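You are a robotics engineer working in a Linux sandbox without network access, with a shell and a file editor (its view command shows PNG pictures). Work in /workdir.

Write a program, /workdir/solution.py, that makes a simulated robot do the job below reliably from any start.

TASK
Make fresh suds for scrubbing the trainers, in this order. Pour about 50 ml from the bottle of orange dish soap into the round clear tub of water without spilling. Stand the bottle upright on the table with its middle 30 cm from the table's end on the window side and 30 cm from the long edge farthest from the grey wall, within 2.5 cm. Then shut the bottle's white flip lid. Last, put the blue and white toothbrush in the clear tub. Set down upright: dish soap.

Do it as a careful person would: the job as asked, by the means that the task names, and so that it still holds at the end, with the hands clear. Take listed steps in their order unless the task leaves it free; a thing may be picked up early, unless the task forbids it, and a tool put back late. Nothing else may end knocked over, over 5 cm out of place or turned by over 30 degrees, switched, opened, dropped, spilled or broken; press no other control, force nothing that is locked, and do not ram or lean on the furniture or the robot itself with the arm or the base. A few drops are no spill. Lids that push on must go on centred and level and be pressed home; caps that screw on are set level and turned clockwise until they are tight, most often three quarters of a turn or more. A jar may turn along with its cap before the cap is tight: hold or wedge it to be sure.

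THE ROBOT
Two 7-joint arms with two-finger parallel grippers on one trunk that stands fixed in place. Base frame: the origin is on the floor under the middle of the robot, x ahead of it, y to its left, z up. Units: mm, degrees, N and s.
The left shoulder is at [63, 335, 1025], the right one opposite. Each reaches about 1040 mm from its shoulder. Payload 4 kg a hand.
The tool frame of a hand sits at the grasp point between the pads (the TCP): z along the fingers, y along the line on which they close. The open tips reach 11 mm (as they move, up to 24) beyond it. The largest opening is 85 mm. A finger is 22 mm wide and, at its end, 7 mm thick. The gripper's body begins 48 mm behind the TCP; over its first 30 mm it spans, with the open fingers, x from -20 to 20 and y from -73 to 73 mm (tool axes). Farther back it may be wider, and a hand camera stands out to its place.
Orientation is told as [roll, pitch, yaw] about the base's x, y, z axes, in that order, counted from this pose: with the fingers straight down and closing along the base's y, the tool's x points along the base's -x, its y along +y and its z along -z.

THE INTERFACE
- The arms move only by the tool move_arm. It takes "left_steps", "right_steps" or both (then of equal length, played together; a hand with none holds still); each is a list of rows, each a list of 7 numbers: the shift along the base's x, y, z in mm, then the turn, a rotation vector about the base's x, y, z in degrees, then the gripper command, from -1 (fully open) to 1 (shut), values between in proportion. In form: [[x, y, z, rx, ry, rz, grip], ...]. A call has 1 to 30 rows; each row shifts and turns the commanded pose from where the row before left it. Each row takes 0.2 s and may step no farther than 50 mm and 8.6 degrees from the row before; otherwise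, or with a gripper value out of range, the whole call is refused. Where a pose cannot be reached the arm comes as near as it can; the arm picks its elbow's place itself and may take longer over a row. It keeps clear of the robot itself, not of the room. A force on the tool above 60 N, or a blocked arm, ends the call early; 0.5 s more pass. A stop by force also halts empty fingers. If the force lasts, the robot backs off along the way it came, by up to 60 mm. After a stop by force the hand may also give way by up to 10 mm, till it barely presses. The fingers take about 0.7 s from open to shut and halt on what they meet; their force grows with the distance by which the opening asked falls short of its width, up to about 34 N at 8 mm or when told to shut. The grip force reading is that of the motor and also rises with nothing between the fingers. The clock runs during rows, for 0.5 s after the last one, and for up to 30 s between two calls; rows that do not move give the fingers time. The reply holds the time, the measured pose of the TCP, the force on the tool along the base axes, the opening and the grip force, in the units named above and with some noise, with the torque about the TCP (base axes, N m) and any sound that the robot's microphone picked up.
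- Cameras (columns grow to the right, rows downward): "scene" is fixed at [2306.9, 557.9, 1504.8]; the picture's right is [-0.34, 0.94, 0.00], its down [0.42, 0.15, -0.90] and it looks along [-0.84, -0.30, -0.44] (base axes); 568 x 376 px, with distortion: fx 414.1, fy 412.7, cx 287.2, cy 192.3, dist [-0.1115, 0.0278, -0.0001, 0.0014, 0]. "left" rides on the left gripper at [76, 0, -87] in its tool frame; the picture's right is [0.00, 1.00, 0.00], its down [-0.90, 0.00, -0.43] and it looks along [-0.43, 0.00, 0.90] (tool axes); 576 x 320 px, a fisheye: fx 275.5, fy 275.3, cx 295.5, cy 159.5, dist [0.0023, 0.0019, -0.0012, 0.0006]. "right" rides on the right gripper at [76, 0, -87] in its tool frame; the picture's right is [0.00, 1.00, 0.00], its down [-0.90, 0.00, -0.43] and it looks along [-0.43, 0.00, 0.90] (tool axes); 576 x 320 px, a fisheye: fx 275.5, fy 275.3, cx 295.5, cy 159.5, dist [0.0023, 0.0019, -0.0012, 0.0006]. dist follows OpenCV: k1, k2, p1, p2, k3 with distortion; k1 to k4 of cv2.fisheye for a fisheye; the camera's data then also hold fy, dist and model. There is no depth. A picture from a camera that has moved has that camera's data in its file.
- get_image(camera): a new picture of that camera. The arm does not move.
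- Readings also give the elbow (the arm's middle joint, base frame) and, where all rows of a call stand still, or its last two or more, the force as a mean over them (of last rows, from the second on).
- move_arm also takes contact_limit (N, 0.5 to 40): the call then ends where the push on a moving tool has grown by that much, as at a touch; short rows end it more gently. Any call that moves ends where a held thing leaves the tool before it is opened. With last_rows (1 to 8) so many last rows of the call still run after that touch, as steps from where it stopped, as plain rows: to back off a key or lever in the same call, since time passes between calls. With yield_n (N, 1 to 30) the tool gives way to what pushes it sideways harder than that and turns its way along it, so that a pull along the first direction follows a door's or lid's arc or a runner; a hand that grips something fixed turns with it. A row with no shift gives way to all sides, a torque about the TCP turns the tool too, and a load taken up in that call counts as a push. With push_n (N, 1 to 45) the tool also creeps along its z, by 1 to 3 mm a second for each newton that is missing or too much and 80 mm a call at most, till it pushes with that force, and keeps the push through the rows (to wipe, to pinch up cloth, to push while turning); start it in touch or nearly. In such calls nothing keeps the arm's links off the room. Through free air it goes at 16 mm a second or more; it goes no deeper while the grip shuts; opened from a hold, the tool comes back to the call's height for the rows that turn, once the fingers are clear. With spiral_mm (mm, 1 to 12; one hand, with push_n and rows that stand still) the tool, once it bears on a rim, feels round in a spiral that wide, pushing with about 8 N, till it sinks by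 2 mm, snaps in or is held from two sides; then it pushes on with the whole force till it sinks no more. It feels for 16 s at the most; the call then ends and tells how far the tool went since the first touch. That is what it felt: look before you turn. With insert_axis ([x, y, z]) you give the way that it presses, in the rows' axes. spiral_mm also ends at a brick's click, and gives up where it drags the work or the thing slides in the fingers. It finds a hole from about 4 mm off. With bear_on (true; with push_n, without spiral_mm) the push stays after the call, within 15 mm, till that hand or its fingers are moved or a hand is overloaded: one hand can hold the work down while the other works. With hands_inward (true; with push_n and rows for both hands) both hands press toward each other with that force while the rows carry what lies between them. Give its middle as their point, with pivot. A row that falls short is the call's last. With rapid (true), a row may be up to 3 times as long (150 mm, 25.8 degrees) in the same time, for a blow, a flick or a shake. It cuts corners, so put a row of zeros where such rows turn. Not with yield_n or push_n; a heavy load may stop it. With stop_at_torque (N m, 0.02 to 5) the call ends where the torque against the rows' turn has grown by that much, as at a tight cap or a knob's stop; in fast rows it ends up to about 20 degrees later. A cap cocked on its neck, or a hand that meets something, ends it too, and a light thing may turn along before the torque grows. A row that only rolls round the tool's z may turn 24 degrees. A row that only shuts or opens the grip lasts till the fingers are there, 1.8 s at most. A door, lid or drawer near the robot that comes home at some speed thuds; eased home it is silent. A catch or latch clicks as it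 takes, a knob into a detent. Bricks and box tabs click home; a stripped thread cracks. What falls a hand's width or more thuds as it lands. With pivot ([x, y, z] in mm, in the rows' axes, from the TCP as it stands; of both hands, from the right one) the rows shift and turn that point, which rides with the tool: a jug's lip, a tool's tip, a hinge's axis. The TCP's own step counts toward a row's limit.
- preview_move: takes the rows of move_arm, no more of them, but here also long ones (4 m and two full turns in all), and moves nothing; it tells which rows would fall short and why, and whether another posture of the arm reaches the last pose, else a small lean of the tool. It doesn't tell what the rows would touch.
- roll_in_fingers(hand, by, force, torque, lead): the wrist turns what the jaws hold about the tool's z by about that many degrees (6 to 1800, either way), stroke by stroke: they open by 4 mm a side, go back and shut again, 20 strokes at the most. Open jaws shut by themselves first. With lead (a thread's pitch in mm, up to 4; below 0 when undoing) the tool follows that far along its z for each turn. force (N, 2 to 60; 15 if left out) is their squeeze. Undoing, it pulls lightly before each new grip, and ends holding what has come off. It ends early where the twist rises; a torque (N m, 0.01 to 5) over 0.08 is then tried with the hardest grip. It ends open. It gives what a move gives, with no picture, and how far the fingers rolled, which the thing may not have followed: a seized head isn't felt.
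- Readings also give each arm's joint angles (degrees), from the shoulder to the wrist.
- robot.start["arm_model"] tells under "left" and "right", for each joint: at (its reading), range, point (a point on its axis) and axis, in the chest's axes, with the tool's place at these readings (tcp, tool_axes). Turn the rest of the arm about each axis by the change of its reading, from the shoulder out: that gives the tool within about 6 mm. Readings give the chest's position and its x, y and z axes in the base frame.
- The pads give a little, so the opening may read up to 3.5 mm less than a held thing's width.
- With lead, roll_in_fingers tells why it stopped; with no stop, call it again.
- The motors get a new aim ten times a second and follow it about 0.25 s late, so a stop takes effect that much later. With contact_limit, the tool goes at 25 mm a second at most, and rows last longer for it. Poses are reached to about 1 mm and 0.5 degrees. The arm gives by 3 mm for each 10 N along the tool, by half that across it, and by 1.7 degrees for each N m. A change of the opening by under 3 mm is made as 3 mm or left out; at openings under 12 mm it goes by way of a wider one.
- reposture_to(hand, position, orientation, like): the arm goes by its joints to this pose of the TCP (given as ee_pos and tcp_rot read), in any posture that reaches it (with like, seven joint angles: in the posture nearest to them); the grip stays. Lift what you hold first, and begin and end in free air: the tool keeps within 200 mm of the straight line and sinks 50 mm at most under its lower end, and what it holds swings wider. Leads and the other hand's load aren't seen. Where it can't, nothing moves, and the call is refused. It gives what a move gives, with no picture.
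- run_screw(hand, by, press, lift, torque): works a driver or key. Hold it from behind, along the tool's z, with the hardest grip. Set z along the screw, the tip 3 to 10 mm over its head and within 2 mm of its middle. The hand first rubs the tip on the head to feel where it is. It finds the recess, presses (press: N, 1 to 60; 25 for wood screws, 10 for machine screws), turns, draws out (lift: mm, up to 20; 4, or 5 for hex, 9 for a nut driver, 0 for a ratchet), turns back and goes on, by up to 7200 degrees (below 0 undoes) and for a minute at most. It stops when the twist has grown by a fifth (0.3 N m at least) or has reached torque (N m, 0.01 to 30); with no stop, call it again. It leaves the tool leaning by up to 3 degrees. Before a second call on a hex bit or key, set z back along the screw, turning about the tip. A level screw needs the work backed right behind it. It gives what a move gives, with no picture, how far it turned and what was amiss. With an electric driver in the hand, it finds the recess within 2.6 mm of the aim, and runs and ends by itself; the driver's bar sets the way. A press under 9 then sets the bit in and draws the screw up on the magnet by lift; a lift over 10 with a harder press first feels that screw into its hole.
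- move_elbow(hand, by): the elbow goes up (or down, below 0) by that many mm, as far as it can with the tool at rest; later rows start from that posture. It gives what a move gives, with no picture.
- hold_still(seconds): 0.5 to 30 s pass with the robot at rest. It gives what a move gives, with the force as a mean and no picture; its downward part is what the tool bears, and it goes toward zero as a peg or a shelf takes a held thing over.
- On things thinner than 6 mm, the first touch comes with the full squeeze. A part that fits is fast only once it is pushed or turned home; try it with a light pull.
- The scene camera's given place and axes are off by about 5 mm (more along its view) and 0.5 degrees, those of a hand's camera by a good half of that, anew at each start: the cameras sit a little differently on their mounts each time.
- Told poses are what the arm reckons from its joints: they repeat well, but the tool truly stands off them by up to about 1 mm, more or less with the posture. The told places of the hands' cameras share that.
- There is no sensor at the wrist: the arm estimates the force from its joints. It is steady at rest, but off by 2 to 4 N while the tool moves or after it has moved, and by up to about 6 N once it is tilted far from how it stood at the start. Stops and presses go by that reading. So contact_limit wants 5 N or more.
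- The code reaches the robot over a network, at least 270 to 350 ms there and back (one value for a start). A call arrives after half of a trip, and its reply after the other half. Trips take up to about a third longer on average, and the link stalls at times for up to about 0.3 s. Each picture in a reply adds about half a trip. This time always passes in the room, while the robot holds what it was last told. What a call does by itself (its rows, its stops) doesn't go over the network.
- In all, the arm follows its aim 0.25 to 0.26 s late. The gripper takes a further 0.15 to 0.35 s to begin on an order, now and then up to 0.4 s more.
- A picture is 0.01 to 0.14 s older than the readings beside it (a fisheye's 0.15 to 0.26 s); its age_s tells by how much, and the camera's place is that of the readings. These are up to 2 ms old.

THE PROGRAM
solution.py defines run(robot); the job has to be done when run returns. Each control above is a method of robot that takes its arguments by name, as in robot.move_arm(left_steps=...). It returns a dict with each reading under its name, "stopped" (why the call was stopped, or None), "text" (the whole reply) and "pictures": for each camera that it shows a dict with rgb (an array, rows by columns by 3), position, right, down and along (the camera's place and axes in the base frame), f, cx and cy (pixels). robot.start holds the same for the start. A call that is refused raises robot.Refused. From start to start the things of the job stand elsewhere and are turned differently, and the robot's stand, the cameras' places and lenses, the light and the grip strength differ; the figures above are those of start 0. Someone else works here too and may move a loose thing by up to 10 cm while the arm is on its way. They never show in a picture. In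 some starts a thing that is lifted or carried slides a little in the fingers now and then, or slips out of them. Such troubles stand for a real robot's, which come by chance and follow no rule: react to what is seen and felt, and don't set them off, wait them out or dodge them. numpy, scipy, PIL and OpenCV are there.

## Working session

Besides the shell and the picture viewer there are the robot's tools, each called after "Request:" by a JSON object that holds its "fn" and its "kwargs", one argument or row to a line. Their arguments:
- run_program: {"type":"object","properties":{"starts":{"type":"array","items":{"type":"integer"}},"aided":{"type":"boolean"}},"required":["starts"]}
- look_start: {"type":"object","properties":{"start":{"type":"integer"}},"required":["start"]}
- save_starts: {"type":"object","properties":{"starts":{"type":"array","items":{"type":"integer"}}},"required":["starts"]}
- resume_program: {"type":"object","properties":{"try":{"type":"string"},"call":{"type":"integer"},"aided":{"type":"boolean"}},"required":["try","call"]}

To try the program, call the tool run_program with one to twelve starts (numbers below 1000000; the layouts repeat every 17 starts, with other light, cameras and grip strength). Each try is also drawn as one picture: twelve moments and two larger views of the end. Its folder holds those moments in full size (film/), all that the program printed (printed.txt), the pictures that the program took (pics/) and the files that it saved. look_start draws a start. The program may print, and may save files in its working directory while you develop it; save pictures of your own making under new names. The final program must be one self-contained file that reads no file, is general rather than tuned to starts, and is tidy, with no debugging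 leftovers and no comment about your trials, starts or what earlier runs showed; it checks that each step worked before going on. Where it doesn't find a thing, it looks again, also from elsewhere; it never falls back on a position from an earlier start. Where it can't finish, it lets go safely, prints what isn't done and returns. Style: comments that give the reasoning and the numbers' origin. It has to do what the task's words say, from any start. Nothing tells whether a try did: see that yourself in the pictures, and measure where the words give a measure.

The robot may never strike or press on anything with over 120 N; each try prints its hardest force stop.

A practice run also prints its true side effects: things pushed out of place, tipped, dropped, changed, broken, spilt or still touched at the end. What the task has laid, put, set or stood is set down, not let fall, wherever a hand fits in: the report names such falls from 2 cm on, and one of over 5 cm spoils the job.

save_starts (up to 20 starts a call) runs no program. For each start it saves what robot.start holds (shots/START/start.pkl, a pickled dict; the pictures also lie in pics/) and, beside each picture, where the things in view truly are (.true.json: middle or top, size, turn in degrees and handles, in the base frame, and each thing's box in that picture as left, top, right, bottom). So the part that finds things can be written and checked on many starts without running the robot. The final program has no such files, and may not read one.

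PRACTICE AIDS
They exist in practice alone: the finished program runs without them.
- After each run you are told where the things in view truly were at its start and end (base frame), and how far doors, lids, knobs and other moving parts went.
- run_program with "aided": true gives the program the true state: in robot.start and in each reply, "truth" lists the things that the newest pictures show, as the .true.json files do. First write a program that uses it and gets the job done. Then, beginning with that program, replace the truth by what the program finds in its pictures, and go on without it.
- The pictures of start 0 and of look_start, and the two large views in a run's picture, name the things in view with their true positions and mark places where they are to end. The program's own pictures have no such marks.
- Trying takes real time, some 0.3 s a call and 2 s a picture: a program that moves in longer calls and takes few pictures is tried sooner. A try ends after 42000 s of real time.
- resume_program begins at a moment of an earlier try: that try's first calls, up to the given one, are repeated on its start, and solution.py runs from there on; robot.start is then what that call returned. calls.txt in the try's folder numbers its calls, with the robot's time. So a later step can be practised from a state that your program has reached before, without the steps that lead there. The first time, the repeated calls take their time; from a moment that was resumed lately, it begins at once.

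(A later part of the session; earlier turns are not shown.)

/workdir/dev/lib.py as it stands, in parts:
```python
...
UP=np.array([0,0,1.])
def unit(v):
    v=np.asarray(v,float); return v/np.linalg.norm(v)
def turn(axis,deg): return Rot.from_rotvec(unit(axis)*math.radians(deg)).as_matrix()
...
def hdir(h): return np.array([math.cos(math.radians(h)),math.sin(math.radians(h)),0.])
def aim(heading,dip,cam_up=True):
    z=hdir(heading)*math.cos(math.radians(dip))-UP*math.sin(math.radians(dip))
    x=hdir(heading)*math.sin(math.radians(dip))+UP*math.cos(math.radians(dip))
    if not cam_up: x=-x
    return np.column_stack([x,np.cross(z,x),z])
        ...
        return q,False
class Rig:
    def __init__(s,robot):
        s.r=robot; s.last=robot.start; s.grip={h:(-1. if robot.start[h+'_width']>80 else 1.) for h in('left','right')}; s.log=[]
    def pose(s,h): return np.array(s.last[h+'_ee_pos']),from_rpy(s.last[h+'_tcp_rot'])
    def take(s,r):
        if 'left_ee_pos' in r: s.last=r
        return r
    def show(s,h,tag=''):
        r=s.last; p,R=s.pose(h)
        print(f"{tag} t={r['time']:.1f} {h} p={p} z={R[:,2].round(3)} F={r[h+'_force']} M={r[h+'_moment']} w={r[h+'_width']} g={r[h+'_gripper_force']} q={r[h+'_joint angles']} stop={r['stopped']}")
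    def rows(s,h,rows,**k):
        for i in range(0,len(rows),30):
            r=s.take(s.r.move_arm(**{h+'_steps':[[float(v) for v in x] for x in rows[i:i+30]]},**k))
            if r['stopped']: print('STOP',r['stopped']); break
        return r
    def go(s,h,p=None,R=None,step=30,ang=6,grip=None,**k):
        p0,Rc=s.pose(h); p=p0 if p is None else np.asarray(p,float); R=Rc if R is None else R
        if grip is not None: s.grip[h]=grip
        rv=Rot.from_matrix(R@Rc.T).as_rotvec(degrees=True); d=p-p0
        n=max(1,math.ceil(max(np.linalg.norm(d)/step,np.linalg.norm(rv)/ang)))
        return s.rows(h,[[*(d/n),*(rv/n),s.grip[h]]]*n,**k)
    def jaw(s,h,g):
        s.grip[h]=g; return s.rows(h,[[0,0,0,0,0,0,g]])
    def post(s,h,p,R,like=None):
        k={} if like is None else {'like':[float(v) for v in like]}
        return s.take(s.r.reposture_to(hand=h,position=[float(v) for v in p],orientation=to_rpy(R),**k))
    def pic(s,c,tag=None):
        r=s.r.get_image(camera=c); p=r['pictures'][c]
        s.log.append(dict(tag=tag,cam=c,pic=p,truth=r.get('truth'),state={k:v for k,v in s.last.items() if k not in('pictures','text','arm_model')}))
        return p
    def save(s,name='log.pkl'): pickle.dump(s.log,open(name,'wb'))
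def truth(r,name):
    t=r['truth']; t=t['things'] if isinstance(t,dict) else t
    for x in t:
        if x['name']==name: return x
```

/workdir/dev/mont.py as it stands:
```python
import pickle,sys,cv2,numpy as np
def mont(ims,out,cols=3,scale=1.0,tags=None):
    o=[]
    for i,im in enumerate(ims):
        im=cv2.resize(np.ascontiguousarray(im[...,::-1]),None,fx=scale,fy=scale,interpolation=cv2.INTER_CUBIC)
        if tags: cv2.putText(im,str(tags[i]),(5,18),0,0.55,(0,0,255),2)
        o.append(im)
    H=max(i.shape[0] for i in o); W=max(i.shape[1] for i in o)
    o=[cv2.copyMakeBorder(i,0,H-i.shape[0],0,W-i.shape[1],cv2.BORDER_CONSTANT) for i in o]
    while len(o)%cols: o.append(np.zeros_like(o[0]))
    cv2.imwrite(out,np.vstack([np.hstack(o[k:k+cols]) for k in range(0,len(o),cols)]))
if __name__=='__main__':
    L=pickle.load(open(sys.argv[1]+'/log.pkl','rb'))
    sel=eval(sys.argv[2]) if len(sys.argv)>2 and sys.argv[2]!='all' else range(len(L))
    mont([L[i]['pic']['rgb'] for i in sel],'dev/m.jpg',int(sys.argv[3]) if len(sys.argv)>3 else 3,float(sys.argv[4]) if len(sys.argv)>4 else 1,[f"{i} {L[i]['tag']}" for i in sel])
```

```bash
cd /workdir; grep -v "^\[{" runs/003_start12/printed.txt | grep -vE "^(left_|right_|chest|time)" | cut -c1-215 | sed -e "s/{'name': 'dish soap bottle', //" -e "s/stop=None//" | head -70; python3 dev/mont.py runs/003_start12 "[1,2,3,4,6,9,10,11,12,13,15,17,18,19,22]" 3
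```

```text
 t=4.5 left p=[592.6 300.7 901.4] z=[ 0.586 -0.81  -0.028] F=[-0.8, 1.4, 1.6] M=[-0.09, 0.43, -0.06] w=85.3 g=0.0 q=[-73.4, 95.0, -70.4, 108.5, -30.0, 22.3, 134.2] 
 t=9.1 right p=[ 586.9 -246.3 1042.9] z=[ 0.169  0.97  -0.172] F=[5.5, -2.7, -0.9] M=[0.04, -0.06, 0.68] w=85.3 g=0.0 q=[-37.9, 48.2, -22.5, 89.2, -62.1, 80.8, 131.9] 
 t=10.9 right p=[ 587.6 -245.2  912.6] z=[ 0.168  0.971 -0.17 ] F=[7.2, 0.7, 0.4] M=[-0.22, 0.14, 0.87] w=85.3 g=0.1 q=[-37.0, 62.5, -21.2, 89.4, -60.2, 75.0, 144.8] 
'centre': [610.0, -117.0, 843.0], 'size': [84.0, 54.0, 247.0], 'yaw': -72.0, 'tilt': 0, 'foot_top_z': [720.0, 967.0]}
 t=14.0 right p=[ 609.3 -120.5  870.6] z=[ 0.174  0.968 -0.179] F=[7.0, -2.8, -0.4] M=[-0.16, -0.18, 0.95] w=85.3 g=0.2 q=[-26.0, 67.4, -25.8, 92.1, -70.1, 61.3, 151.5] 
 t=16.6 right p=[ 609.  -120.7  871. ] z=[ 0.174  0.968 -0.179] F=[8.4, -3.3, -0.9] M=[0.05, 0.02, 1.15] w=62.9 g=30.0 q=[-26.1, 67.4, -25.8, 92.2, -70.1, 61.4, 151.6] 
'centre': [610.0, -117.0, 844.0], 'size': [84.0, 54.0, 247.0], 'yaw': -72.0, 'tilt': 0, 'foot_top_z': [720.0, 967.0]}
[8.54, -3.54, -0.89]
 t=20.3 right p=[ 609.6 -119.6  900.7] z=[ 0.174  0.969 -0.174] F=[8.3, -0.3, -5.7] M=[-0.17, -0.26, 0.86] w=62.4 g=29.7 q=[-26.4, 64.1, -26.6, 93.0, -70.2, 61.8, 148.9] 
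'centre': [611.0, -116.0, 873.0], 'size': [84.0, 54.0, 247.0], 'yaw': -72.0, 'tilt': 0, 'foot_top_z': [749.0, 997.0]}
[8.37, -0.34, -5.7]
 t=25.3 right p=[ 610.2 -120.2 1160.2] z=[ 0.17   0.97  -0.174] F=[6.3, -1.7, -6.4] M=[0.16, -0.14, 0.76] w=62.4 g=29.7 q=[-27.8, 37.5, -29.1, 85.8, -68.6, 71.7, 116.7] 
 t=28.6 right p=[ 773.5   78.6 1160.9] z=[ 0.633  0.755 -0.17 ] F=[5.5, -2.3, -3.5] M=[-0.41, 0.05, 0.71] w=62.4 g=28.8 q=[2.1, 42.8, -30.8, 76.5, -108.4, 19.7, 134.9] 
30 t=31.8 right p=[ 754.4  106.8 1079.6] z=[ 0.571  0.786 -0.236] F=[6.2, -1.8, -5.0] M=[0.11, 0.13, 0.69] w=62.4 g=29.2 q=[9.5, 45.8, -19.8, 79.6, -112.7, 27.0, 168.1] 
'centre': [767.0, 101.0, 1055.0], 'size': [84.0, 54.0, 247.0], 'yaw': -96.0, 'tilt': 30, 'foot_top_z': [925.0, 1186.0]}
50 t=34.7 right p=[ 775.    87.8 1003.2] z=[ 0.535  0.759 -0.37 ] F=[4.9, -2.4, -5.6] M=[0.3, 0.33, 0.61] w=62.4 g=29.3 q=[11.5, 50.6, -13.1, 74.8, -97.1, 27.6, 173.8] 
'centre': [793.0, 79.0, 985.0], 'size': [84.0, 54.0, 247.0], 'yaw': -95.0, 'tilt': 50, 'foot_top_z': [868.0, 1102.0]}
70 t=37.0 right p=[789.4  76.6 933.7] z=[ 0.497  0.636 -0.591] F=[3.8, -1.6, -4.7] M=[0.2, 0.58, 0.19] w=62.4 g=29.5 q=[20.7, 53.8, 1.6, 66.1, -69.9, 28.3, 159.3] 
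'centre': [810.0, 63.0, 923.0], 'size': [84.0, 54.0, 247.0], 'yaw': -96.0, 'tilt': 70, 'foot_top_z': [834.0, 1012.0]}
80 t=39.6 right p=[792.7  73.9 902.6] z=[ 0.49   0.5   -0.714] F=[2.3, -2.3, -4.8] M=[0.35, 0.46, 0.15] w=56.8 g=29.6 q=[29.5, 56.3, 15.0, 60.1, -55.7, 32.0, 146.2] 
'centre': [818.0, 61.0, 891.0], 'size': [84.0, 54.0, 247.0], 'yaw': -90.0, 'tilt': 70, 'foot_top_z': [802.0, 979.0]}
84 t=41.1 right p=[794.4  72.7 878.9] z=[ 0.52   0.473 -0.711] F=[2.2, -3.0, -4.8] M=[0.37, 0.38, 0.2] w=56.8 g=29.5 q=[29.7, 57.4, 13.0, 62.5, -56.1, 26.3, 150.7] 
42.9 [2.48, -0.82, -5.09] [0.3, 0.45, 0.12]
44.2 [2.47, -0.86, -5.09] [0.29, 0.45, 0.11]
88 t=45.4 right p=[794.6  72.3 886.5] z=[ 0.564  0.439 -0.699] F=[3.8, 0.2, -3.6] M=[-0.11, 0.78, 0.04] w=56.8 g=29.8 q=[31.7, 56.1, 13.9, 64.7, -55.1, 22.2, 151.6] 
47.2 [3.79, 0.16, -3.43] [-0.06, 0.76, -0.01]
48.6 [3.79, 0.17, -3.47] [-0.07, 0.77, -0.03]
92 t=49.6 right p=[794.1  72.9 893. ] z=[ 0.6    0.402 -0.692] F=[2.7, 0.1, -2.8] M=[-0.08, 0.61, 0.14] w=56.8 g=28.7 q=[34.4, 55.3, 16.3, 66.2, -53.4, 19.4, 151.0] 
51.4 [1.34, 0.07, -3.61] [-0.09, 0.49, 0.04]
52.7 [1.34, 0.06, -3.61] [-0.07, 0.48, 0.05]
96 t=53.9 right p=[794.2  72.5 901.7] z=[ 0.636  0.375 -0.674] F=[1.5, 0.2, -4.2] M=[-0.06, 0.21, 0.1] w=56.8 g=29.1 q=[36.2, 54.4, 17.3, 67.8, -52.3, 16.2, 151.6] 
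55.7 [1.6, 0.49, -4.64] [-0.05, 0.27, 0.0]
57.0 [1.6, 0.5, -4.65] [-0.06, 0.24, -0.01]
100 t=58.0 right p=[792.6  73.6 908.2] z=[ 0.673  0.346 -0.654] F=[1.6, -0.9, -3.2] M=[-0.12, 0.38, 0.3] w=56.8 g=29.7 q=[38.4, 53.7, 18.6, 69.7, -51.3, 12.6, 151.9] 
59.8 [1.86, -1.16, -2.6] [-0.24, 0.6, 0.3]
61.1 [1.85, -1.14, -2.6] [-0.22, 0.61, 0.28]
104 t=62.1 right p=[792.3  74.6 916. ] z=[ 0.705  0.315 -0.636] F=[1.0, -0.5, -4.7] M=[0.02, 0.09, 0.09] w=56.8 g=29.4 q=[41.6, 53.5, 22.1, 70.6, -49.9, 10.7, 150.9] 
63.9 [2.48, 1.47, -4.43] [-0.15, 0.21, -0.08]
65.2 [2.47, 1.44, -4.26] [-0.14, 0.2, -0.09]
108 t=66.4 right p=[790.9  76.1 921.1] z=[ 0.738  0.29  -0.61 ] F=[2.1, 1.2, -3.6] M=[-0.18, 0.46, -0.13] w=56.8 g=29.0 q=[43.9, 53.3, 23.8, 72.2, -48.8, 7.4, 150.9] 
68.2 [1.24, 1.08, -3.23] [-0.24, 0.39, -0.14]
69.5 [1.24, 1.07, -2.97] [-0.25, 0.38, -0.13]
112 t=70.5 right p=[787.9  76.9 929.4] z=[ 0.768  0.261 -0.585] F=[4.4, 1.0, -3.1] M=[-0.21, 0.38, 0.12] w=56.8 g=29.3 q=[47.4, 53.3, 27.7, 73.6, -47.9, 5.4, 150.2] 
72.4 [4.67, 0.74, -2.72] [-0.02, 0.49, 0.25]
73.7 [4.66, 0.72, -2.49] [-0.03, 0.48, 0.27]
70 t=76.6 right p=[789.   76.4 934.2] z=[ 0.502  0.638 -0.584] F=[3.2, -0.7, -4.3] M=[0.16, 0.19, 0.46] w=56.8 g=28.9 q=[17.0, 54.0, -6.2, 66.6, -63.9, 24.1, 157.8] 
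50 t=78.9 right p=[ 775.7   88.1 1002.3] z=[ 0.526  0.764 -0.373] F=[5.0, -2.3, -3.5] M=[0.06, 0.29, 0.81] w=56.8 g=28.9 q=[5.6, 52.9, -24.9, 73.8, -88.7, 21.4, 172.8] 
0 t=82.0 right p=[ 715.4  138.9 1016.2] z=[ 0.637  0.751 -0.175] F=[6.0, -2.2, -2.8] M=[-0.18, -0.12, 0.86] w=56.8 g=28.4 q=[27.7, 47.6, 0.8, 91.8, -146.9, 43.7, 158.4] 
```

View /workdir/dev/m.jpg

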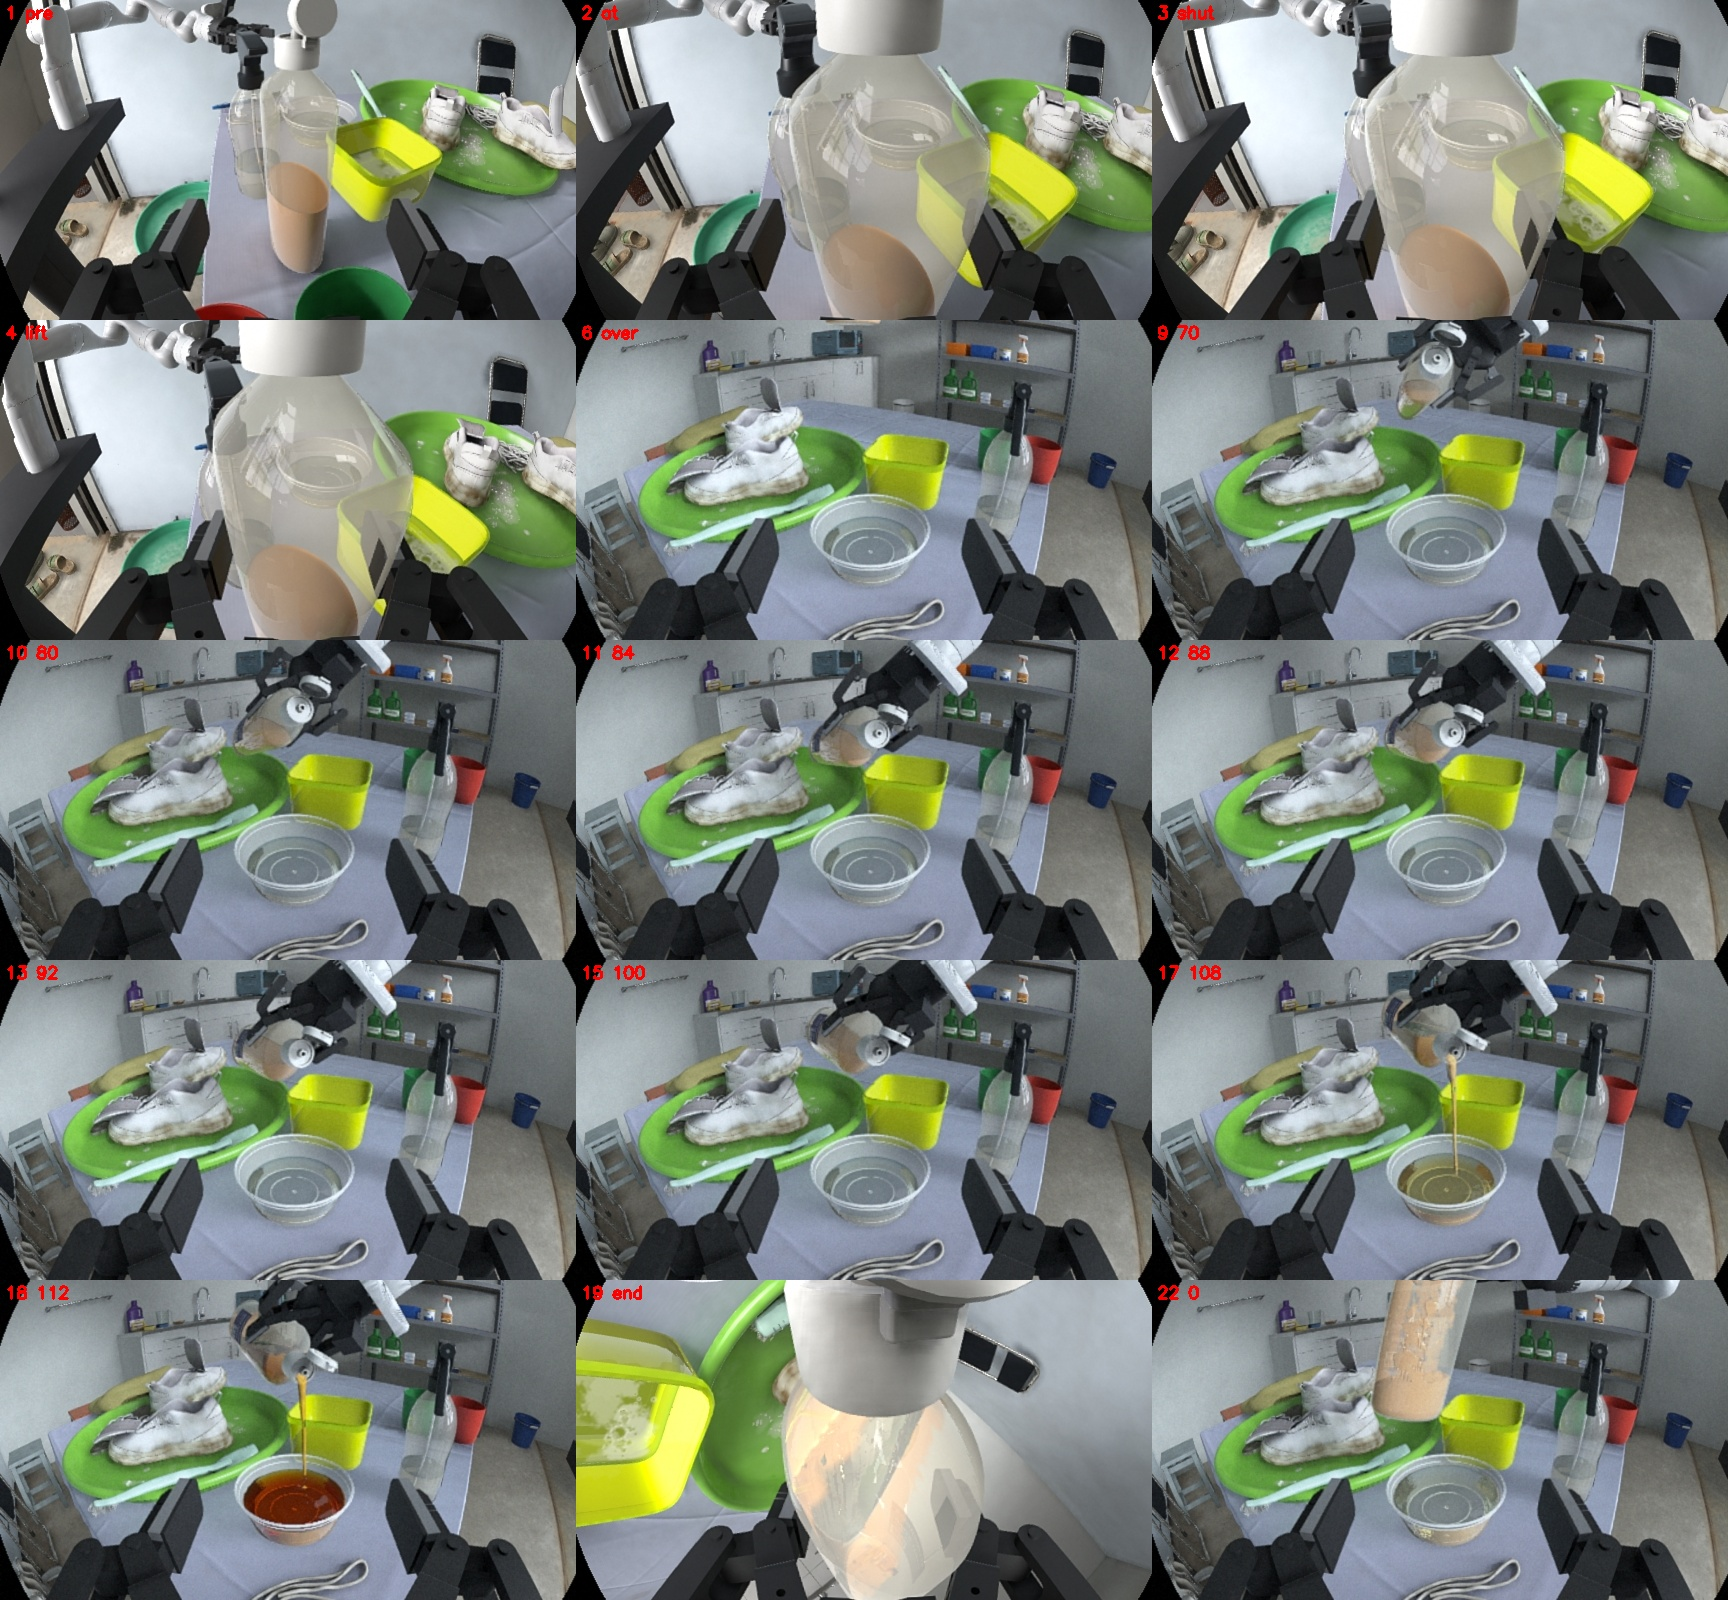

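```bash
cd /workdir; python3 dev/mont.py runs/003_start12 "[16,20,22,23]" 2 1.5; python3 - <<'E'
import pickle
L=pickle.load(open('runs/003_start12/log.pkl','rb'))
for i,l in enumerate(L):
    for t in l['truth']:
        if t['name'] in('dish soap bottle',) and i>8: print(i,l['tag'],t['centre'],t['tilt'],t['yaw'],[k for k in t if k not in('name','centre','tilt','yaw','size','foot_top_z','box')])
print([t for t in L[-2]['truth'] if 'water tub' in t['name']])
E
```

```text
9 70 [810.0, 63.0, 923.0] 70 -96.0 []
10 80 [818.0, 61.0, 891.0] 70 -90.0 []
11 84 [820.0, 60.0, 868.0] 74 -93.0 []
12 88 [821.0, 59.0, 879.0] 78 -100.0 []
13 92 [821.0, 59.0, 889.0] 82 -106.0 []
14 96 [821.0, 58.0, 898.0] 86 -112.0 []
15 100 [820.0, 60.0, 907.0] 90 -119.0 []
16 104 [819.0, 59.0, 917.0] 94 -127.0 []
17 108 [818.0, 62.0, 925.0] 98 -135.0 []
18 112 [815.0, 63.0, 934.0] 102 -142.0 []
19 end [815.0, 63.0, 935.0] 102 -142.0 []
20 70 [814.0, 65.0, 919.0] 63 -92.0 []
21 50 [797.0, 81.0, 981.0] 47 -94.0 []
22 0 [721.0, 146.0, 986.0] 14 -113.0 []
23 end [721.0, 146.0, 986.0] 14 -113.0 []
[{'name': 'clear water tub', 'centre': [703.0, 149.0, 748.0], 'size': [140.0, 136.0, 57.0], 'yaw': 180.0, 'tilt': 0, 'foot_top_z': [720.0, 777.0]}]
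```

View /workdir/dev/m.jpg

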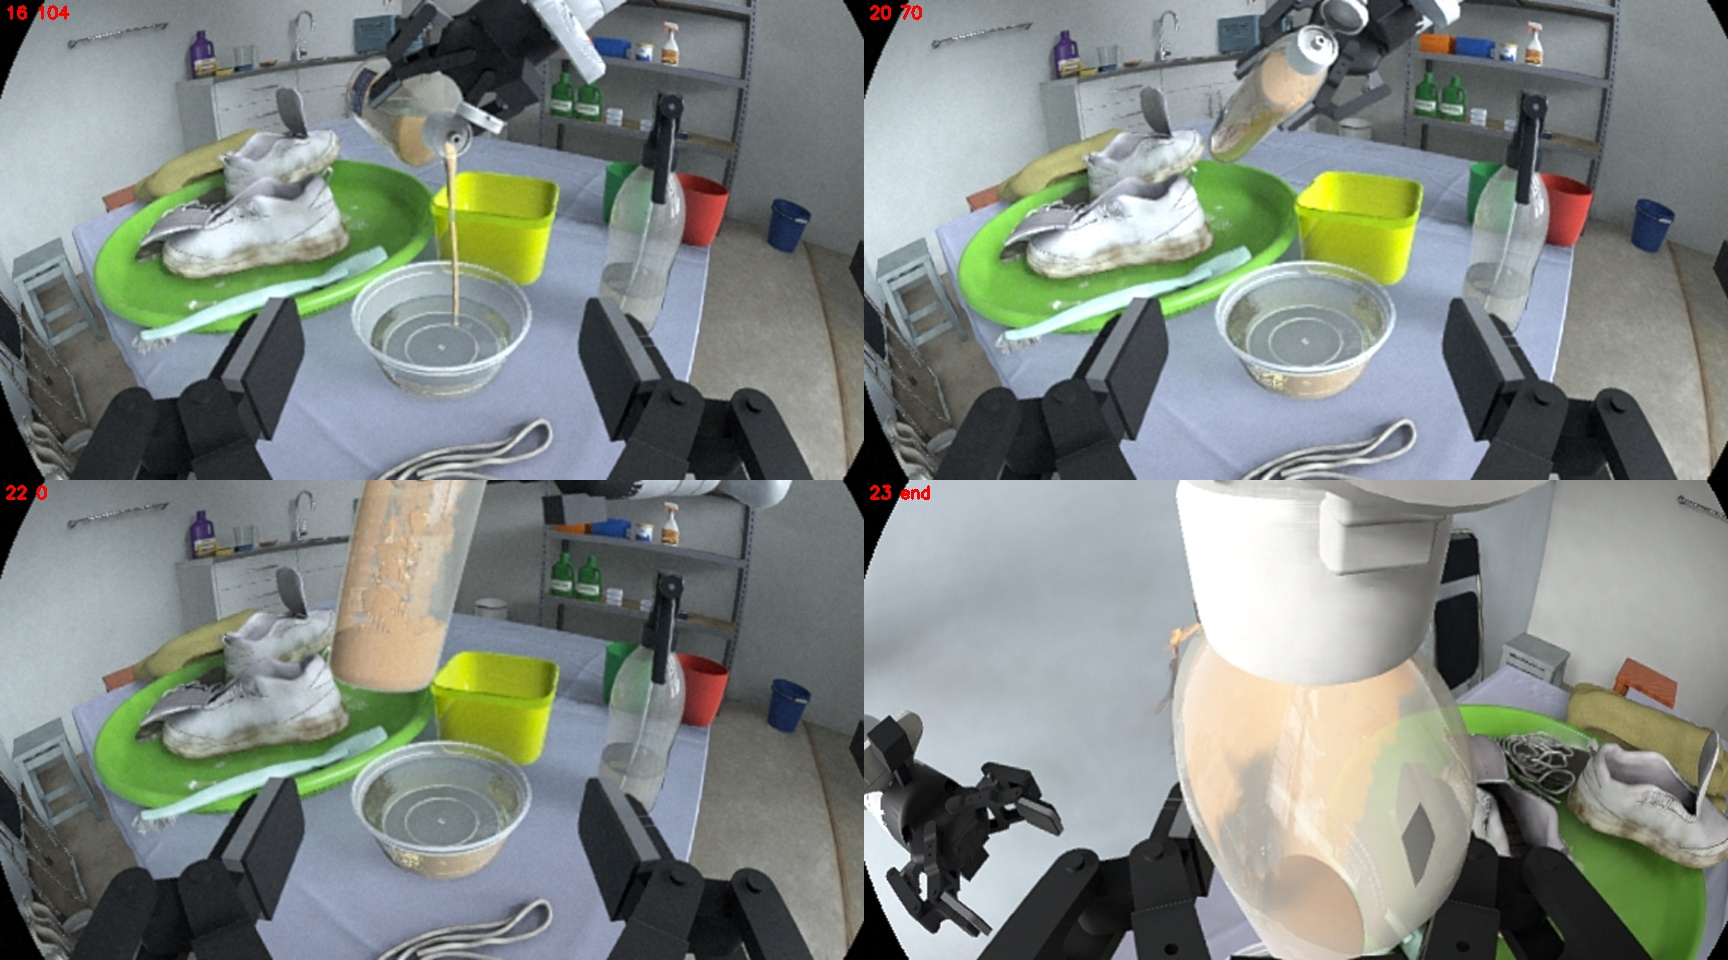

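```bash
cd /workdir
python3 - <<'E'
s=open('/workdir/dev/lib.py').read()
s=s.replace("""        print(f"{tag} t=""","""        say(f"{tag} t=""").replace("print('STOP',r['stopped'])","say('STOP',r['stopped'])")
s=s.replace("class Rig:","""def say(*a):
    with open('dbg.txt','a') as f: print(*a,file=f)
def bottle_R(ph,tilt,beta,side,alpha):
    a=hdir(ph)*math.sin(math.radians(tilt))+UP*math.cos(math.radians(tilt))
    n0=hdir(ph-90*side); dn=hdir(ph)*math.cos(math.radians(tilt))-UP*math.sin(math.radians(tilt))
    n=n0*math.cos(math.radians(beta))+dn*math.sin(math.radians(beta))
    z=n*math.cos(math.radians(alpha))-a*math.sin(math.radians(alpha)); x=a*math.cos(math.radians(alpha))+n*math.sin(math.radians(alpha))
    return a,np.column_stack([x,np.cross(z,x),z])
def look(cam,target):
    cam=np.asarray(cam,float); d=unit(np.asarray(target,float)-cam); h=math.degrees(math.atan2(d[1],d[0])); dip=-math.degrees(math.asin(d[2]))
    R=aim(h,dip-25.5); return cam-R@[76,0,-87],R
def tb(g,name='dish soap bottle'):
    t=truth(g.log[-1],name); say('   truth',name,t and {k:v for k,v in t.items() if k in('centre','yaw','tilt','now','pivot','axis')})
class Rig:""")
open('/workdir/dev/lib.py','w').write(s)
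E
cat > dev/e3.py <<'E'
def run(robot):
    g=Rig(robot)
    try:
        b=np.array(truth(robot.start,'dish soap bottle')['centre']); b[2]=720
        tub=np.array(truth(robot.start,'clear water tub')['centre']); tub[2]=720
        G=115; al=15
        R=aim(20,0)
        g.post('right',[700,-150,1100],R,like=[0,50,0,100,0,-60,0]); g.show('right')
        c=np.array([700,-150,1100.])-R[:,2]*130+[0,0,20]
        p,Rl=look(c+hdir(110)*330,c); g.post('left',p,Rl,like=[0,50,0,100,-90,-90,0]); g.show('left'); g.pic('left','side')
        g.go('right',None,turn(R[:,2],-90)@R); g.show('right'); g.pic('left','top')
        g.go('right',None,R)
        g.go('left',p+[0,150,50],aim(-40,20)); g.show('left')
        R=aim(72,al); T=b+[0,0,G]-R[:,2]*3
        g.go('right',T-R[:,2]*130+[0,0,150],R); g.show('right')
        g.go('right',T-R[:,2]*130+[0,0,20],R); g.show('right'); g.pic('right','pre'); tb(g)
        g.go('right',T,R,step=15); g.show('right'); g.pic('right','at'); tb(g)
        g.jaw('right',1.); g.show('right'); g.pic('right','shut'); tb(g)
        # wiggle about vertical while standing
        R2=aim(36,al); T2=b+[0,0,G]-R2[:,2]*3
        g.go('right',T2+[0,0,5],R2,step=15,ang=4); g.show('right'); g.pic('right','turned'); tb(g)
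        g.go('right',T2+[0,0,-3],R2,step=3,contact_limit=6); g.show('right')
        g.jaw('right',-1.); g.pic('right','open'); tb(g)
        g.go('right',T,R,step=15,ang=4); g.show('right'); g.pic('right','aligned'); tb(g)
        g.jaw('right',1.); g.show('right'); g.pic('right','shut'); tb(g)
        g.jaw('right',-1.); g.pic('right','open'); tb(g)
        g.go('right',T-R[:,2]*100,R); g.jaw('right',1.)
        g.pic('right','back'); tb(g); tb(g,'dish soap flip lid')
        lid=truth(g.log[-1],'dish soap flip lid'); piv=np.array(lid['pivot']); f=np.cross(UP,lid['axis']); f=unit(f)
        if f@(b-piv)<0: f=-f
        hd=math.degrees(math.atan2(f[1],f[0])); R=aim(hd,10); say(hd)
        tip=piv-f*40+[0,0,33]
        g.go('right',tip-R[:,2]*24-f*40,R); g.show('right')
        p,Rl=look(piv+[-200,200,30],piv); g.go('left',p,Rl); g.show('left'); g.pic('left','lid')
        for k in range(10):
            g.go('right',tip+f*(26+4*k)-R[:,2]*24,R,step=3); g.show('right'); g.pic('left',f'push{k}'); tb(g); tb(g,'dish soap flip lid')
            t=truth(g.log[-1],'dish soap bottle')
            if t and t['tilt']>3: break
    finally:
        g.save()
E
cat dev/lib.py dev/e3.py > solution.py
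```

```text
(no output)
```

Request:
{"fn": "run_program", "kwargs": {
  "starts": [1],
  "aided": true
}}

```text
start 1: the program crashed; ended at 9 s after 2 calls; force stops 0; side effects: none; picture: runs/004_start1/film.png
truly, at the start (base frame, mm): dish soap bottle middle [796.0, -109.0, 843.0], turned -72.0 degrees; clear water tub middle [703.0, 249.0, 748.0], turned 180.0 degrees; shoe washing table top [997.0, -15.0, 720.0], turned 180.0 degrees; dish soap flip lid middle [803.0, -130.0, 987.0], turned to 88.0 degrees (shut 0.0, open 150.0); blue toothbrush middle [504.0, 265.0, 728.0], turned -92.0 degrees; water sprayer trigger middle [569.0, 148.0, 908.0], turned to -0.0 degrees (shut 0.0, open 24.0); clear water sprayer middle [576.0, 108.0, 837.0], turned -80.0 degrees; red brush pot middle [532.0, -168.0, 763.0], turned 180.0 degrees; green brush pot middle [632.0, -150.0, 763.0], turned 180.0 degrees
truly, at the end (base frame, mm): dish soap bottle middle [796.0, -109.0, 843.0], turned -72.0 degrees; clear water tub middle [703.0, 249.0, 748.0], turned 180.0 degrees; shoe washing table top [997.0, -15.0, 720.0], turned 180.0 degrees; dish soap flip lid middle [803.0, -130.0, 987.0], turned to 88.0 degrees (shut 0.0, open 150.0); blue toothbrush middle [504.0, 265.0, 728.0], turned -92.0 degrees; water sprayer trigger middle [569.0, 148.0, 908.0], turned to -0.0 degrees (shut 0.0, open 24.0); clear water sprayer middle [576.0, 108.0, 837.0], turned -80.0 degrees; green brush pot middle [632.0, -150.0, 763.0], turned 180.0 degrees; red brush pot middle [532.0, -168.0, 763.0], turned 180.0 degrees; yellow soap tub middle [751.0, 69.0, 764.0], turned -163.0 degrees
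truly, parts that move: dish soap flip lid turns from 0 (shut) to 150 (open) degrees: 88 at the start, 88 to 88 on the way, 88 at the end; water sprayer trigger turns from 0 (shut) to 24 (open) degrees: -0 at the start, -0 to -0 on the way, -0 at the end
Traceback (most recent call last):
  File "solution.py", line 134, in run
    p,Rl=look(c+hdir(110)*330,c); g.post('left',p,Rl,like=[0,50,0,100,-90,-90,0]); g.show('left'); g.pic('left','side')
                                  ~~~~~~^^^^^^^^^^^^^^^^^^^^^^^^^^^^^^^^^^^^^^^^^
  File "solution.py", line 115, in post
    return s.take(s.r.reposture_to(hand=h,position=[float(v) for v in p],orientation=to_rpy(R),**k))
                  ~~~~~~~~~~~~~~~~^^^^^^^^^^^^^^^^^^^^^^^^^^^^^^^^^^^^^^^^^^^^^^^^^^^^^^^^^^^^^^^^^
Refused: it found no way there; nothing moved
```

```bash
cd /workdir; python3 - <<'E'
s=open('dev/e3.py').read()
s=s.replace("R=aim(20,0)","R=aim(30,0)").replace("[700,-150,1100]","[780,-50,1100]").replace("[700,-150,1100.]","[780,-50,1100.]")
s=s.replace("look(c+hdir(110)*330,c); g.post('left',p,Rl,like=[0,50,0,100,-90,-90,0])","look(c+hdir(120)*330+[0,0,60],c-[0,0,60]); g.post('left',p,Rl)")
open('dev/e3.py','w').write(s)
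E
cat dev/lib.py dev/e3.py > solution.py
```

```text
(no output)
```

Request:
{"fn": "run_program", "kwargs": {
  "starts": [1],
  "aided": true
}}

```text
start 1: the program ran to its end; ended at 89 s after 51 calls; force stops 1, the hardest at 70 N; side effects: none; picture: runs/005_start1/film.png
truly, at the start (base frame, mm): dish soap bottle middle [796.0, -109.0, 843.0], turned -72.0 degrees; clear water tub middle [703.0, 249.0, 748.0], turned 180.0 degrees; shoe washing table top [997.0, -15.0, 720.0], turned 180.0 degrees; dish soap flip lid middle [803.0, -130.0, 987.0], turned to 88.0 degrees (shut 0.0, open 150.0); blue toothbrush middle [504.0, 265.0, 728.0], turned -92.0 degrees; water sprayer trigger middle [569.0, 148.0, 908.0], turned to -0.0 degrees (shut 0.0, open 24.0); clear water sprayer middle [576.0, 108.0, 837.0], turned -80.0 degrees; red brush pot middle [532.0, -168.0, 763.0], turned 180.0 degrees; green brush pot middle [632.0, -150.0, 763.0], turned 180.0 degrees
truly, at the end (base frame, mm): dish soap bottle middle [797.0, -109.0, 843.0], turned -107.0 degrees; clear water tub middle [703.0, 249.0, 748.0], turned 180.0 degrees; shoe washing table top [997.0, -15.0, 720.0], turned 180.0 degrees; dish soap flip lid middle [795.0, -113.0, 981.0], turned to 29.8 degrees (shut 0.0, open 150.0); blue toothbrush middle [504.0, 265.0, 728.0], turned -92.0 degrees; water sprayer trigger middle [569.0, 147.0, 908.0], turned to -0.0 degrees (shut 0.0, open 24.0); clear water sprayer middle [576.0, 107.0, 837.0], turned -79.0 degrees; yellow soap tub middle [751.0, 69.0, 764.0], turned -163.0 degrees; green brush pot middle [632.0, -150.0, 763.0], turned 180.0 degrees; red brush pot middle [532.0, -168.0, 763.0], turned 180.0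 degrees; long shoe brush middle [846.0, 319.0, 762.0], turned -94.0 degrees; beige shoelace middle [604.0, 339.0, 723.0]; beige shoelace middle [598.0, 344.0, 722.0]; white left trainer tongue middle [1170.0, 54.0, 869.0], turned to 45.8 degrees (shut 0.0, open 150.0)
truly, parts that move: dish soap flip lid turns from 0 (shut) to 150 (open) degrees: 88 at the start, 29.8 to 88 on the way, 29.8 at the end; water sprayer trigger turns from 0 (shut) to 24 (open) degrees: -0 at the start, -0 to -0 on the way, -0 at the end; white left trainer tongue turns from 0 (shut) to 150 (open) degrees: 45.8 at the start, 45.8 to 45.8 on the way, 45.8 at the end
```

```bash
cd /workdir; cut -c1-200 runs/005_start1/dbg.txt | sed -e "s/stop=None//" -e "s/dish soap//" -e "s/M=\[[^]]*\]//"| head -62; python3 dev/mont.py runs/005_start1 "[0,1,4,5,7,8,11,15,21]" 3
```

```text
 t=8.4 right p=[ 780.2  -50.4 1099.6] z=[0.865 0.502 0.   ] F=[-0.1, 2.3, 3.4]  w=85.1 g=0.1 q=[5.6, 41.7, -14.9, 100.5, 17.0, -50.1, -0.9] 
 t=15.7 left p=[ 549.2   89.3 1112.6] z=[ 0.498 -0.862  0.096] F=[-0.9, -2.7, -0.1]  w=85.1 g=0.0 q=[-3.7, 32.9, 1.2, 127.1, -115.9, 87.4, 161.7] 
 t=20.2 right p=[ 779.9  -49.9 1099.8] z=[0.866 0.5   0.002] F=[-0.5, 2.9, 3.3]  w=85.1 g=0.0 q=[27.0, 41.1, 17.9, 101.4, 19.7, -56.3, 67.0] 
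 t=27.3 left p=[ 549.3  239.6 1163.1] z=[ 0.722 -0.604 -0.337] F=[-1.0, -2.5, 0.0]  w=85.1 g=0.1 q=[-9.1, 2.9, 11.7, 121.5, -89.2, 55.5, 118.7] 
 t=30.1 right p=[ 756.8 -231.1 1018.9] z=[ 0.298  0.919 -0.257] F=[-0.5, 1.5, 3.1]  w=85.1 g=0.1 q=[-18.5, 58.0, -3.3, 60.5, 105.1, -80.7, -63.2] 
 t=32.2 right p=[ 756.4 -231.2  889.7] z=[ 0.298  0.919 -0.257] F=[0.2, 1.5, 1.7]  w=85.1 g=0.0 q=[-18.5, 69.3, -3.1, 61.4, 103.3, -78.0, -50.8] 
   truth  bottle {'centre': [796.0, -109.0, 843.0], 'yaw': -72.0, 'tilt': 0}
 t=35.7 right p=[ 795.4 -111.2  836. ] z=[ 0.298  0.918 -0.261] F=[-0.1, 1.5, 1.8]  w=85.1 g=0.0 q=[-7.8, 76.7, -4.9, 54.4, 98.2, -68.5, -51.5] 
   truth  bottle {'centre': [796.0, -109.0, 843.0], 'yaw': -72.0, 'tilt': 0}
 t=38.5 right p=[ 794.8 -112.   836.2] z=[ 0.3    0.918 -0.26 ] F=[-0.4, 1.1, 2.5]  w=65.6 g=37.6 q=[-7.9, 76.6, -5.0, 54.6, 98.1, -68.5, -51.3] 
   truth  bottle {'centre': [796.0, -109.0, 844.0], 'yaw': -72.0, 'tilt': 0}
 t=41.8 right p=[ 794.3 -111.   839. ] z=[ 0.783  0.565 -0.261] F=[-0.7, 2.7, -0.9]  w=65.6 g=37.5 q=[-4.3, 65.2, -14.8, 94.1, 37.1, -49.9, -1.8] 
   truth  bottle {'centre': [797.0, -110.0, 847.0], 'yaw': -108.0, 'tilt': 0}
 t=44.1 right p=[ 794.2 -110.6  836.3] z=[ 0.783  0.566 -0.257] F=[-1.2, 4.1, 5.2]  w=65.6 g=37.4 q=[-4.2, 65.7, -14.7, 93.9, 37.2, -50.3, -1.5] 
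   truth  bottle {'centre': [797.0, -109.0, 843.0], 'yaw': -108.0, 'tilt': 0}
 t=49.2 right p=[ 794.6 -111.7  835.4] z=[ 0.298  0.918 -0.26 ] F=[0.7, 2.2, 2.5]  w=85.1 g=0.1 q=[-10.0, 77.2, -10.5, 54.3, 103.1, -65.9, -52.1] 
   truth  bottle {'centre': [797.0, -109.0, 843.0], 'yaw': -108.0, 'tilt': 0}
 t=52.2 right p=[ 795.  -111.7  836.4] z=[ 0.298  0.919 -0.259] F=[0.6, 2.0, 5.0]  w=53.9 g=37.3 q=[-10.1, 77.2, -10.5, 54.2, 103.0, -65.9, -52.2] 
   truth  bottle {'centre': [796.0, -109.0, 844.0], 'yaw': -107.0, 'tilt': 0}
   truth  bottle {'centre': [797.0, -109.0, 843.0], 'yaw': -107.0, 'tilt': 0}
   truth  bottle {'centre': [797.0, -109.0, 843.0], 'yaw': -107.0, 'tilt': 0}
   truth  flip lid {'centre': [790.0, -130.0, 987.0], 'axis': [0.95, -0.3, 0.0], 'pivot': [791.0, -127.0, 968.0], 'now': 88.0}
72.47443162627712
 t=61.5 right p=[ 759.  -225.9 1005.9] z=[ 0.296  0.939 -0.175] F=[0.6, 1.3, 2.5]  w=0.0 g=29.9 q=[-21.6, 62.0, -10.4, 60.4, 106.1, -79.3, -59.4] 
STOP stopped in row 12 (left hand): the force on the tool passed its limit at 70 N (the readings are from after the stop); the commanded pose is now the measured one
 t=64.8 left p=[ 652.9   37.2 1031.4] z=[ 0.701 -0.697  0.152] F=[-0.7, -3.7, 3.0]  w=85.1 g=0.2 q=[17.5, 50.5, 8.4, 119.0, -149.2, 92.9, 172.8] stop=stopped in row 12 (left hand):
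 t=70.8 right p=[ 779.7 -161.1 1004.5] z=[ 0.295  0.94  -0.172] F=[0.1, 1.6, 4.0]  w=0.0 g=29.2 q=[-15.7, 62.8, -11.0, 59.0, 103.6, -74.1, -60.5] 
   truth  bottle {'centre': [797.0, -109.0, 843.0], 'yaw': -107.0, 'tilt': 0}
   truth  flip lid {'centre': [790.0, -130.0, 987.0], 'axis': [0.95, -0.3, 0.0], 'pivot': [791.0, -127.0, 968.0], 'now': 88.0}
 t=72.6 right p=[ 780.7 -159.5 1006.2] z=[ 0.294  0.94  -0.175] F=[0.6, 1.7, 2.5]  w=0.0 g=29.1 q=[-15.4, 62.8, -10.9, 58.5, 103.7, -74.0, -61.4] 
   truth  bottle {'centre': [797.0, -109.0, 843.0], 'yaw': -107.0, 'tilt': 0}
   truth  flip lid {'centre': [790.0, -130.0, 987.0], 'axis': [0.95, -0.3, 0.0], 'pivot': [791.0, -127.0, 968.0], 'now': 88.0}
 t=74.5 right p=[ 782.5 -155.3 1005.3] z=[ 0.297  0.939 -0.172] F=[0.7, 0.7, 2.1]  w=0.0 g=28.8 q=[-15.1, 62.9, -11.0, 58.5, 103.4, -73.6, -60.7] 
   truth  bottle {'centre': [797.0, -109.0, 843.0], 'yaw': -107.0, 'tilt': 0}
   truth  flip lid {'centre': [790.0, -129.0, 987.0], 'axis': [0.95, -0.3, 0.0], 'pivot': [791.0, -127.0, 968.0], 'now': 85.0}
 t=76.7 right p=[ 782.8 -151.4 1004.5] z=[ 0.299  0.938 -0.174] F=[-0.3, 2.5, 2.4]  w=0.0 g=29.3 q=[-14.7, 62.7, -11.0, 59.0, 103.0, -72.9, -60.8] 
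   truth  bottle {'centre': [797.0, -109.0, 843.0], 'yaw': -107.0, 'tilt': 0}
   truth  flip lid {'centre': [791.0, -127.0, 987.0], 'axis': [0.95, -0.3, 0.0], 'pivot': [791.0, -127.0, 968.0], 'now': 78.2}
 t=78.6 right p=[ 785.3 -147.6 1005.7] z=[ 0.299  0.938 -0.174] F=[-1.3, 1.0, 2.1]  w=0.0 g=29.3 q=[-14.3, 62.9, -11.0, 58.4, 103.0, -72.7, -61.3] 
   truth  bottle {'centre': [797.0, -109.0, 843.0], 'yaw': -107.0, 'tilt': 0}
   truth  flip lid {'centre': [792.0, -124.0, 987.0], 'axis': [0.95, -0.3, 0.0], 'pivot': [791.0, -127.0, 968.0], 'now': 67.6}
 t=80.4 right p=[ 785.  -143.5 1004.8] z=[ 0.293  0.94  -0.172] F=[-0.5, 0.9, 2.3]  w=0.0 g=28.2 q=[-14.0, 63.2, -11.1, 58.1, 103.0, -72.8, -60.8] 
   truth  bottle {'centre': [797.0, -109.0, 843.0], 'yaw': -107.0, 'tilt': 0}
   truth  flip lid {'centre': [793.0, -120.0, 986.0], 'axis': [0.95, -0.3, 0.0], 'pivot': [791.0, -127.0, 968.0], 'now': 56.7}
 t=82.3 right p=[ 787.6 -140.4 1005.5] z=[ 0.297  0.938 -0.179] F=[0.0, 1.5, 2.6]  w=0.0 g=29.3 q=[-13.5, 63.0, -10.8, 57.9, 103.0, -72.2, -61.8] 
   truth  bottle {'centre': [797.0, -109.0, 843.0], 'yaw': -107.0, 'tilt': 0}
   truth  flip lid {'centre': [794.0, -118.0, 985.0], 'axis': [0.95, -0.3, 0.0], 'pivot': [791.0, -127.0, 968.0], 'now': 48.2}
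 t=84.2 right p=[ 787.7 -135.9 1005.4] z=[ 0.297  0.938 -0.179] F=[0.5, 0.7, 1.5]  w=0.0 g=29.6 q=[-13.2, 63.0, -10.9, 58.0, 102.8, -71.9, -61.6] 
   truth  bottle {'centre': [797.0, -109.0, 843.0], 'yaw': -107.0, 'tilt': 0}
   truth  flip lid {'centre': [794.0, -116.0, 984.0], 'axis': [0.95, -0.3, 0.0], 'pivot': [791.0, -127.0, 968.0], 'now': 41.3}
 t=86.1 right p=[ 789.2 -132.6 1004.6] z=[ 0.298  0.939 -0.168] F=[0.2, 0.5, 3.3]  w=0.0 g=29.1 q=[-13.0, 63.4, -11.2, 57.9, 102.3, -71.7, -60.9] 
   truth  bottle {'centre': [797.0, -109.0, 843.0], 'yaw': -107.0, 'tilt': 0}
   truth  flip lid {'centre': [795.0, -114.0, 983.0], 'axis': [0.95, -0.3, 0.0], 'pivot': [791.0, -127.0, 968.0], 'now': 34.7}
 t=88.1 right p=[ 790.3 -128.1 1004.7] z=[ 0.298  0.939 -0.17 ] F=[0.4, 1.5, 3.1]  w=0.0 g=28.8 q=[-12.6, 63.4, -11.1, 57.6, 102.3, -71.4, -61.7] 
   truth  bottle {'centre': [797.0, -109.0, 843.0], 'yaw': -107.0, 'tilt': 0}
   truth  flip lid {'centre': [795.0, -113.0, 981.0], 'axis': [0.95, -0.3, 0.0], 'pivot': [791.0, -127.0, 968.0], 'now': 29.8}
```

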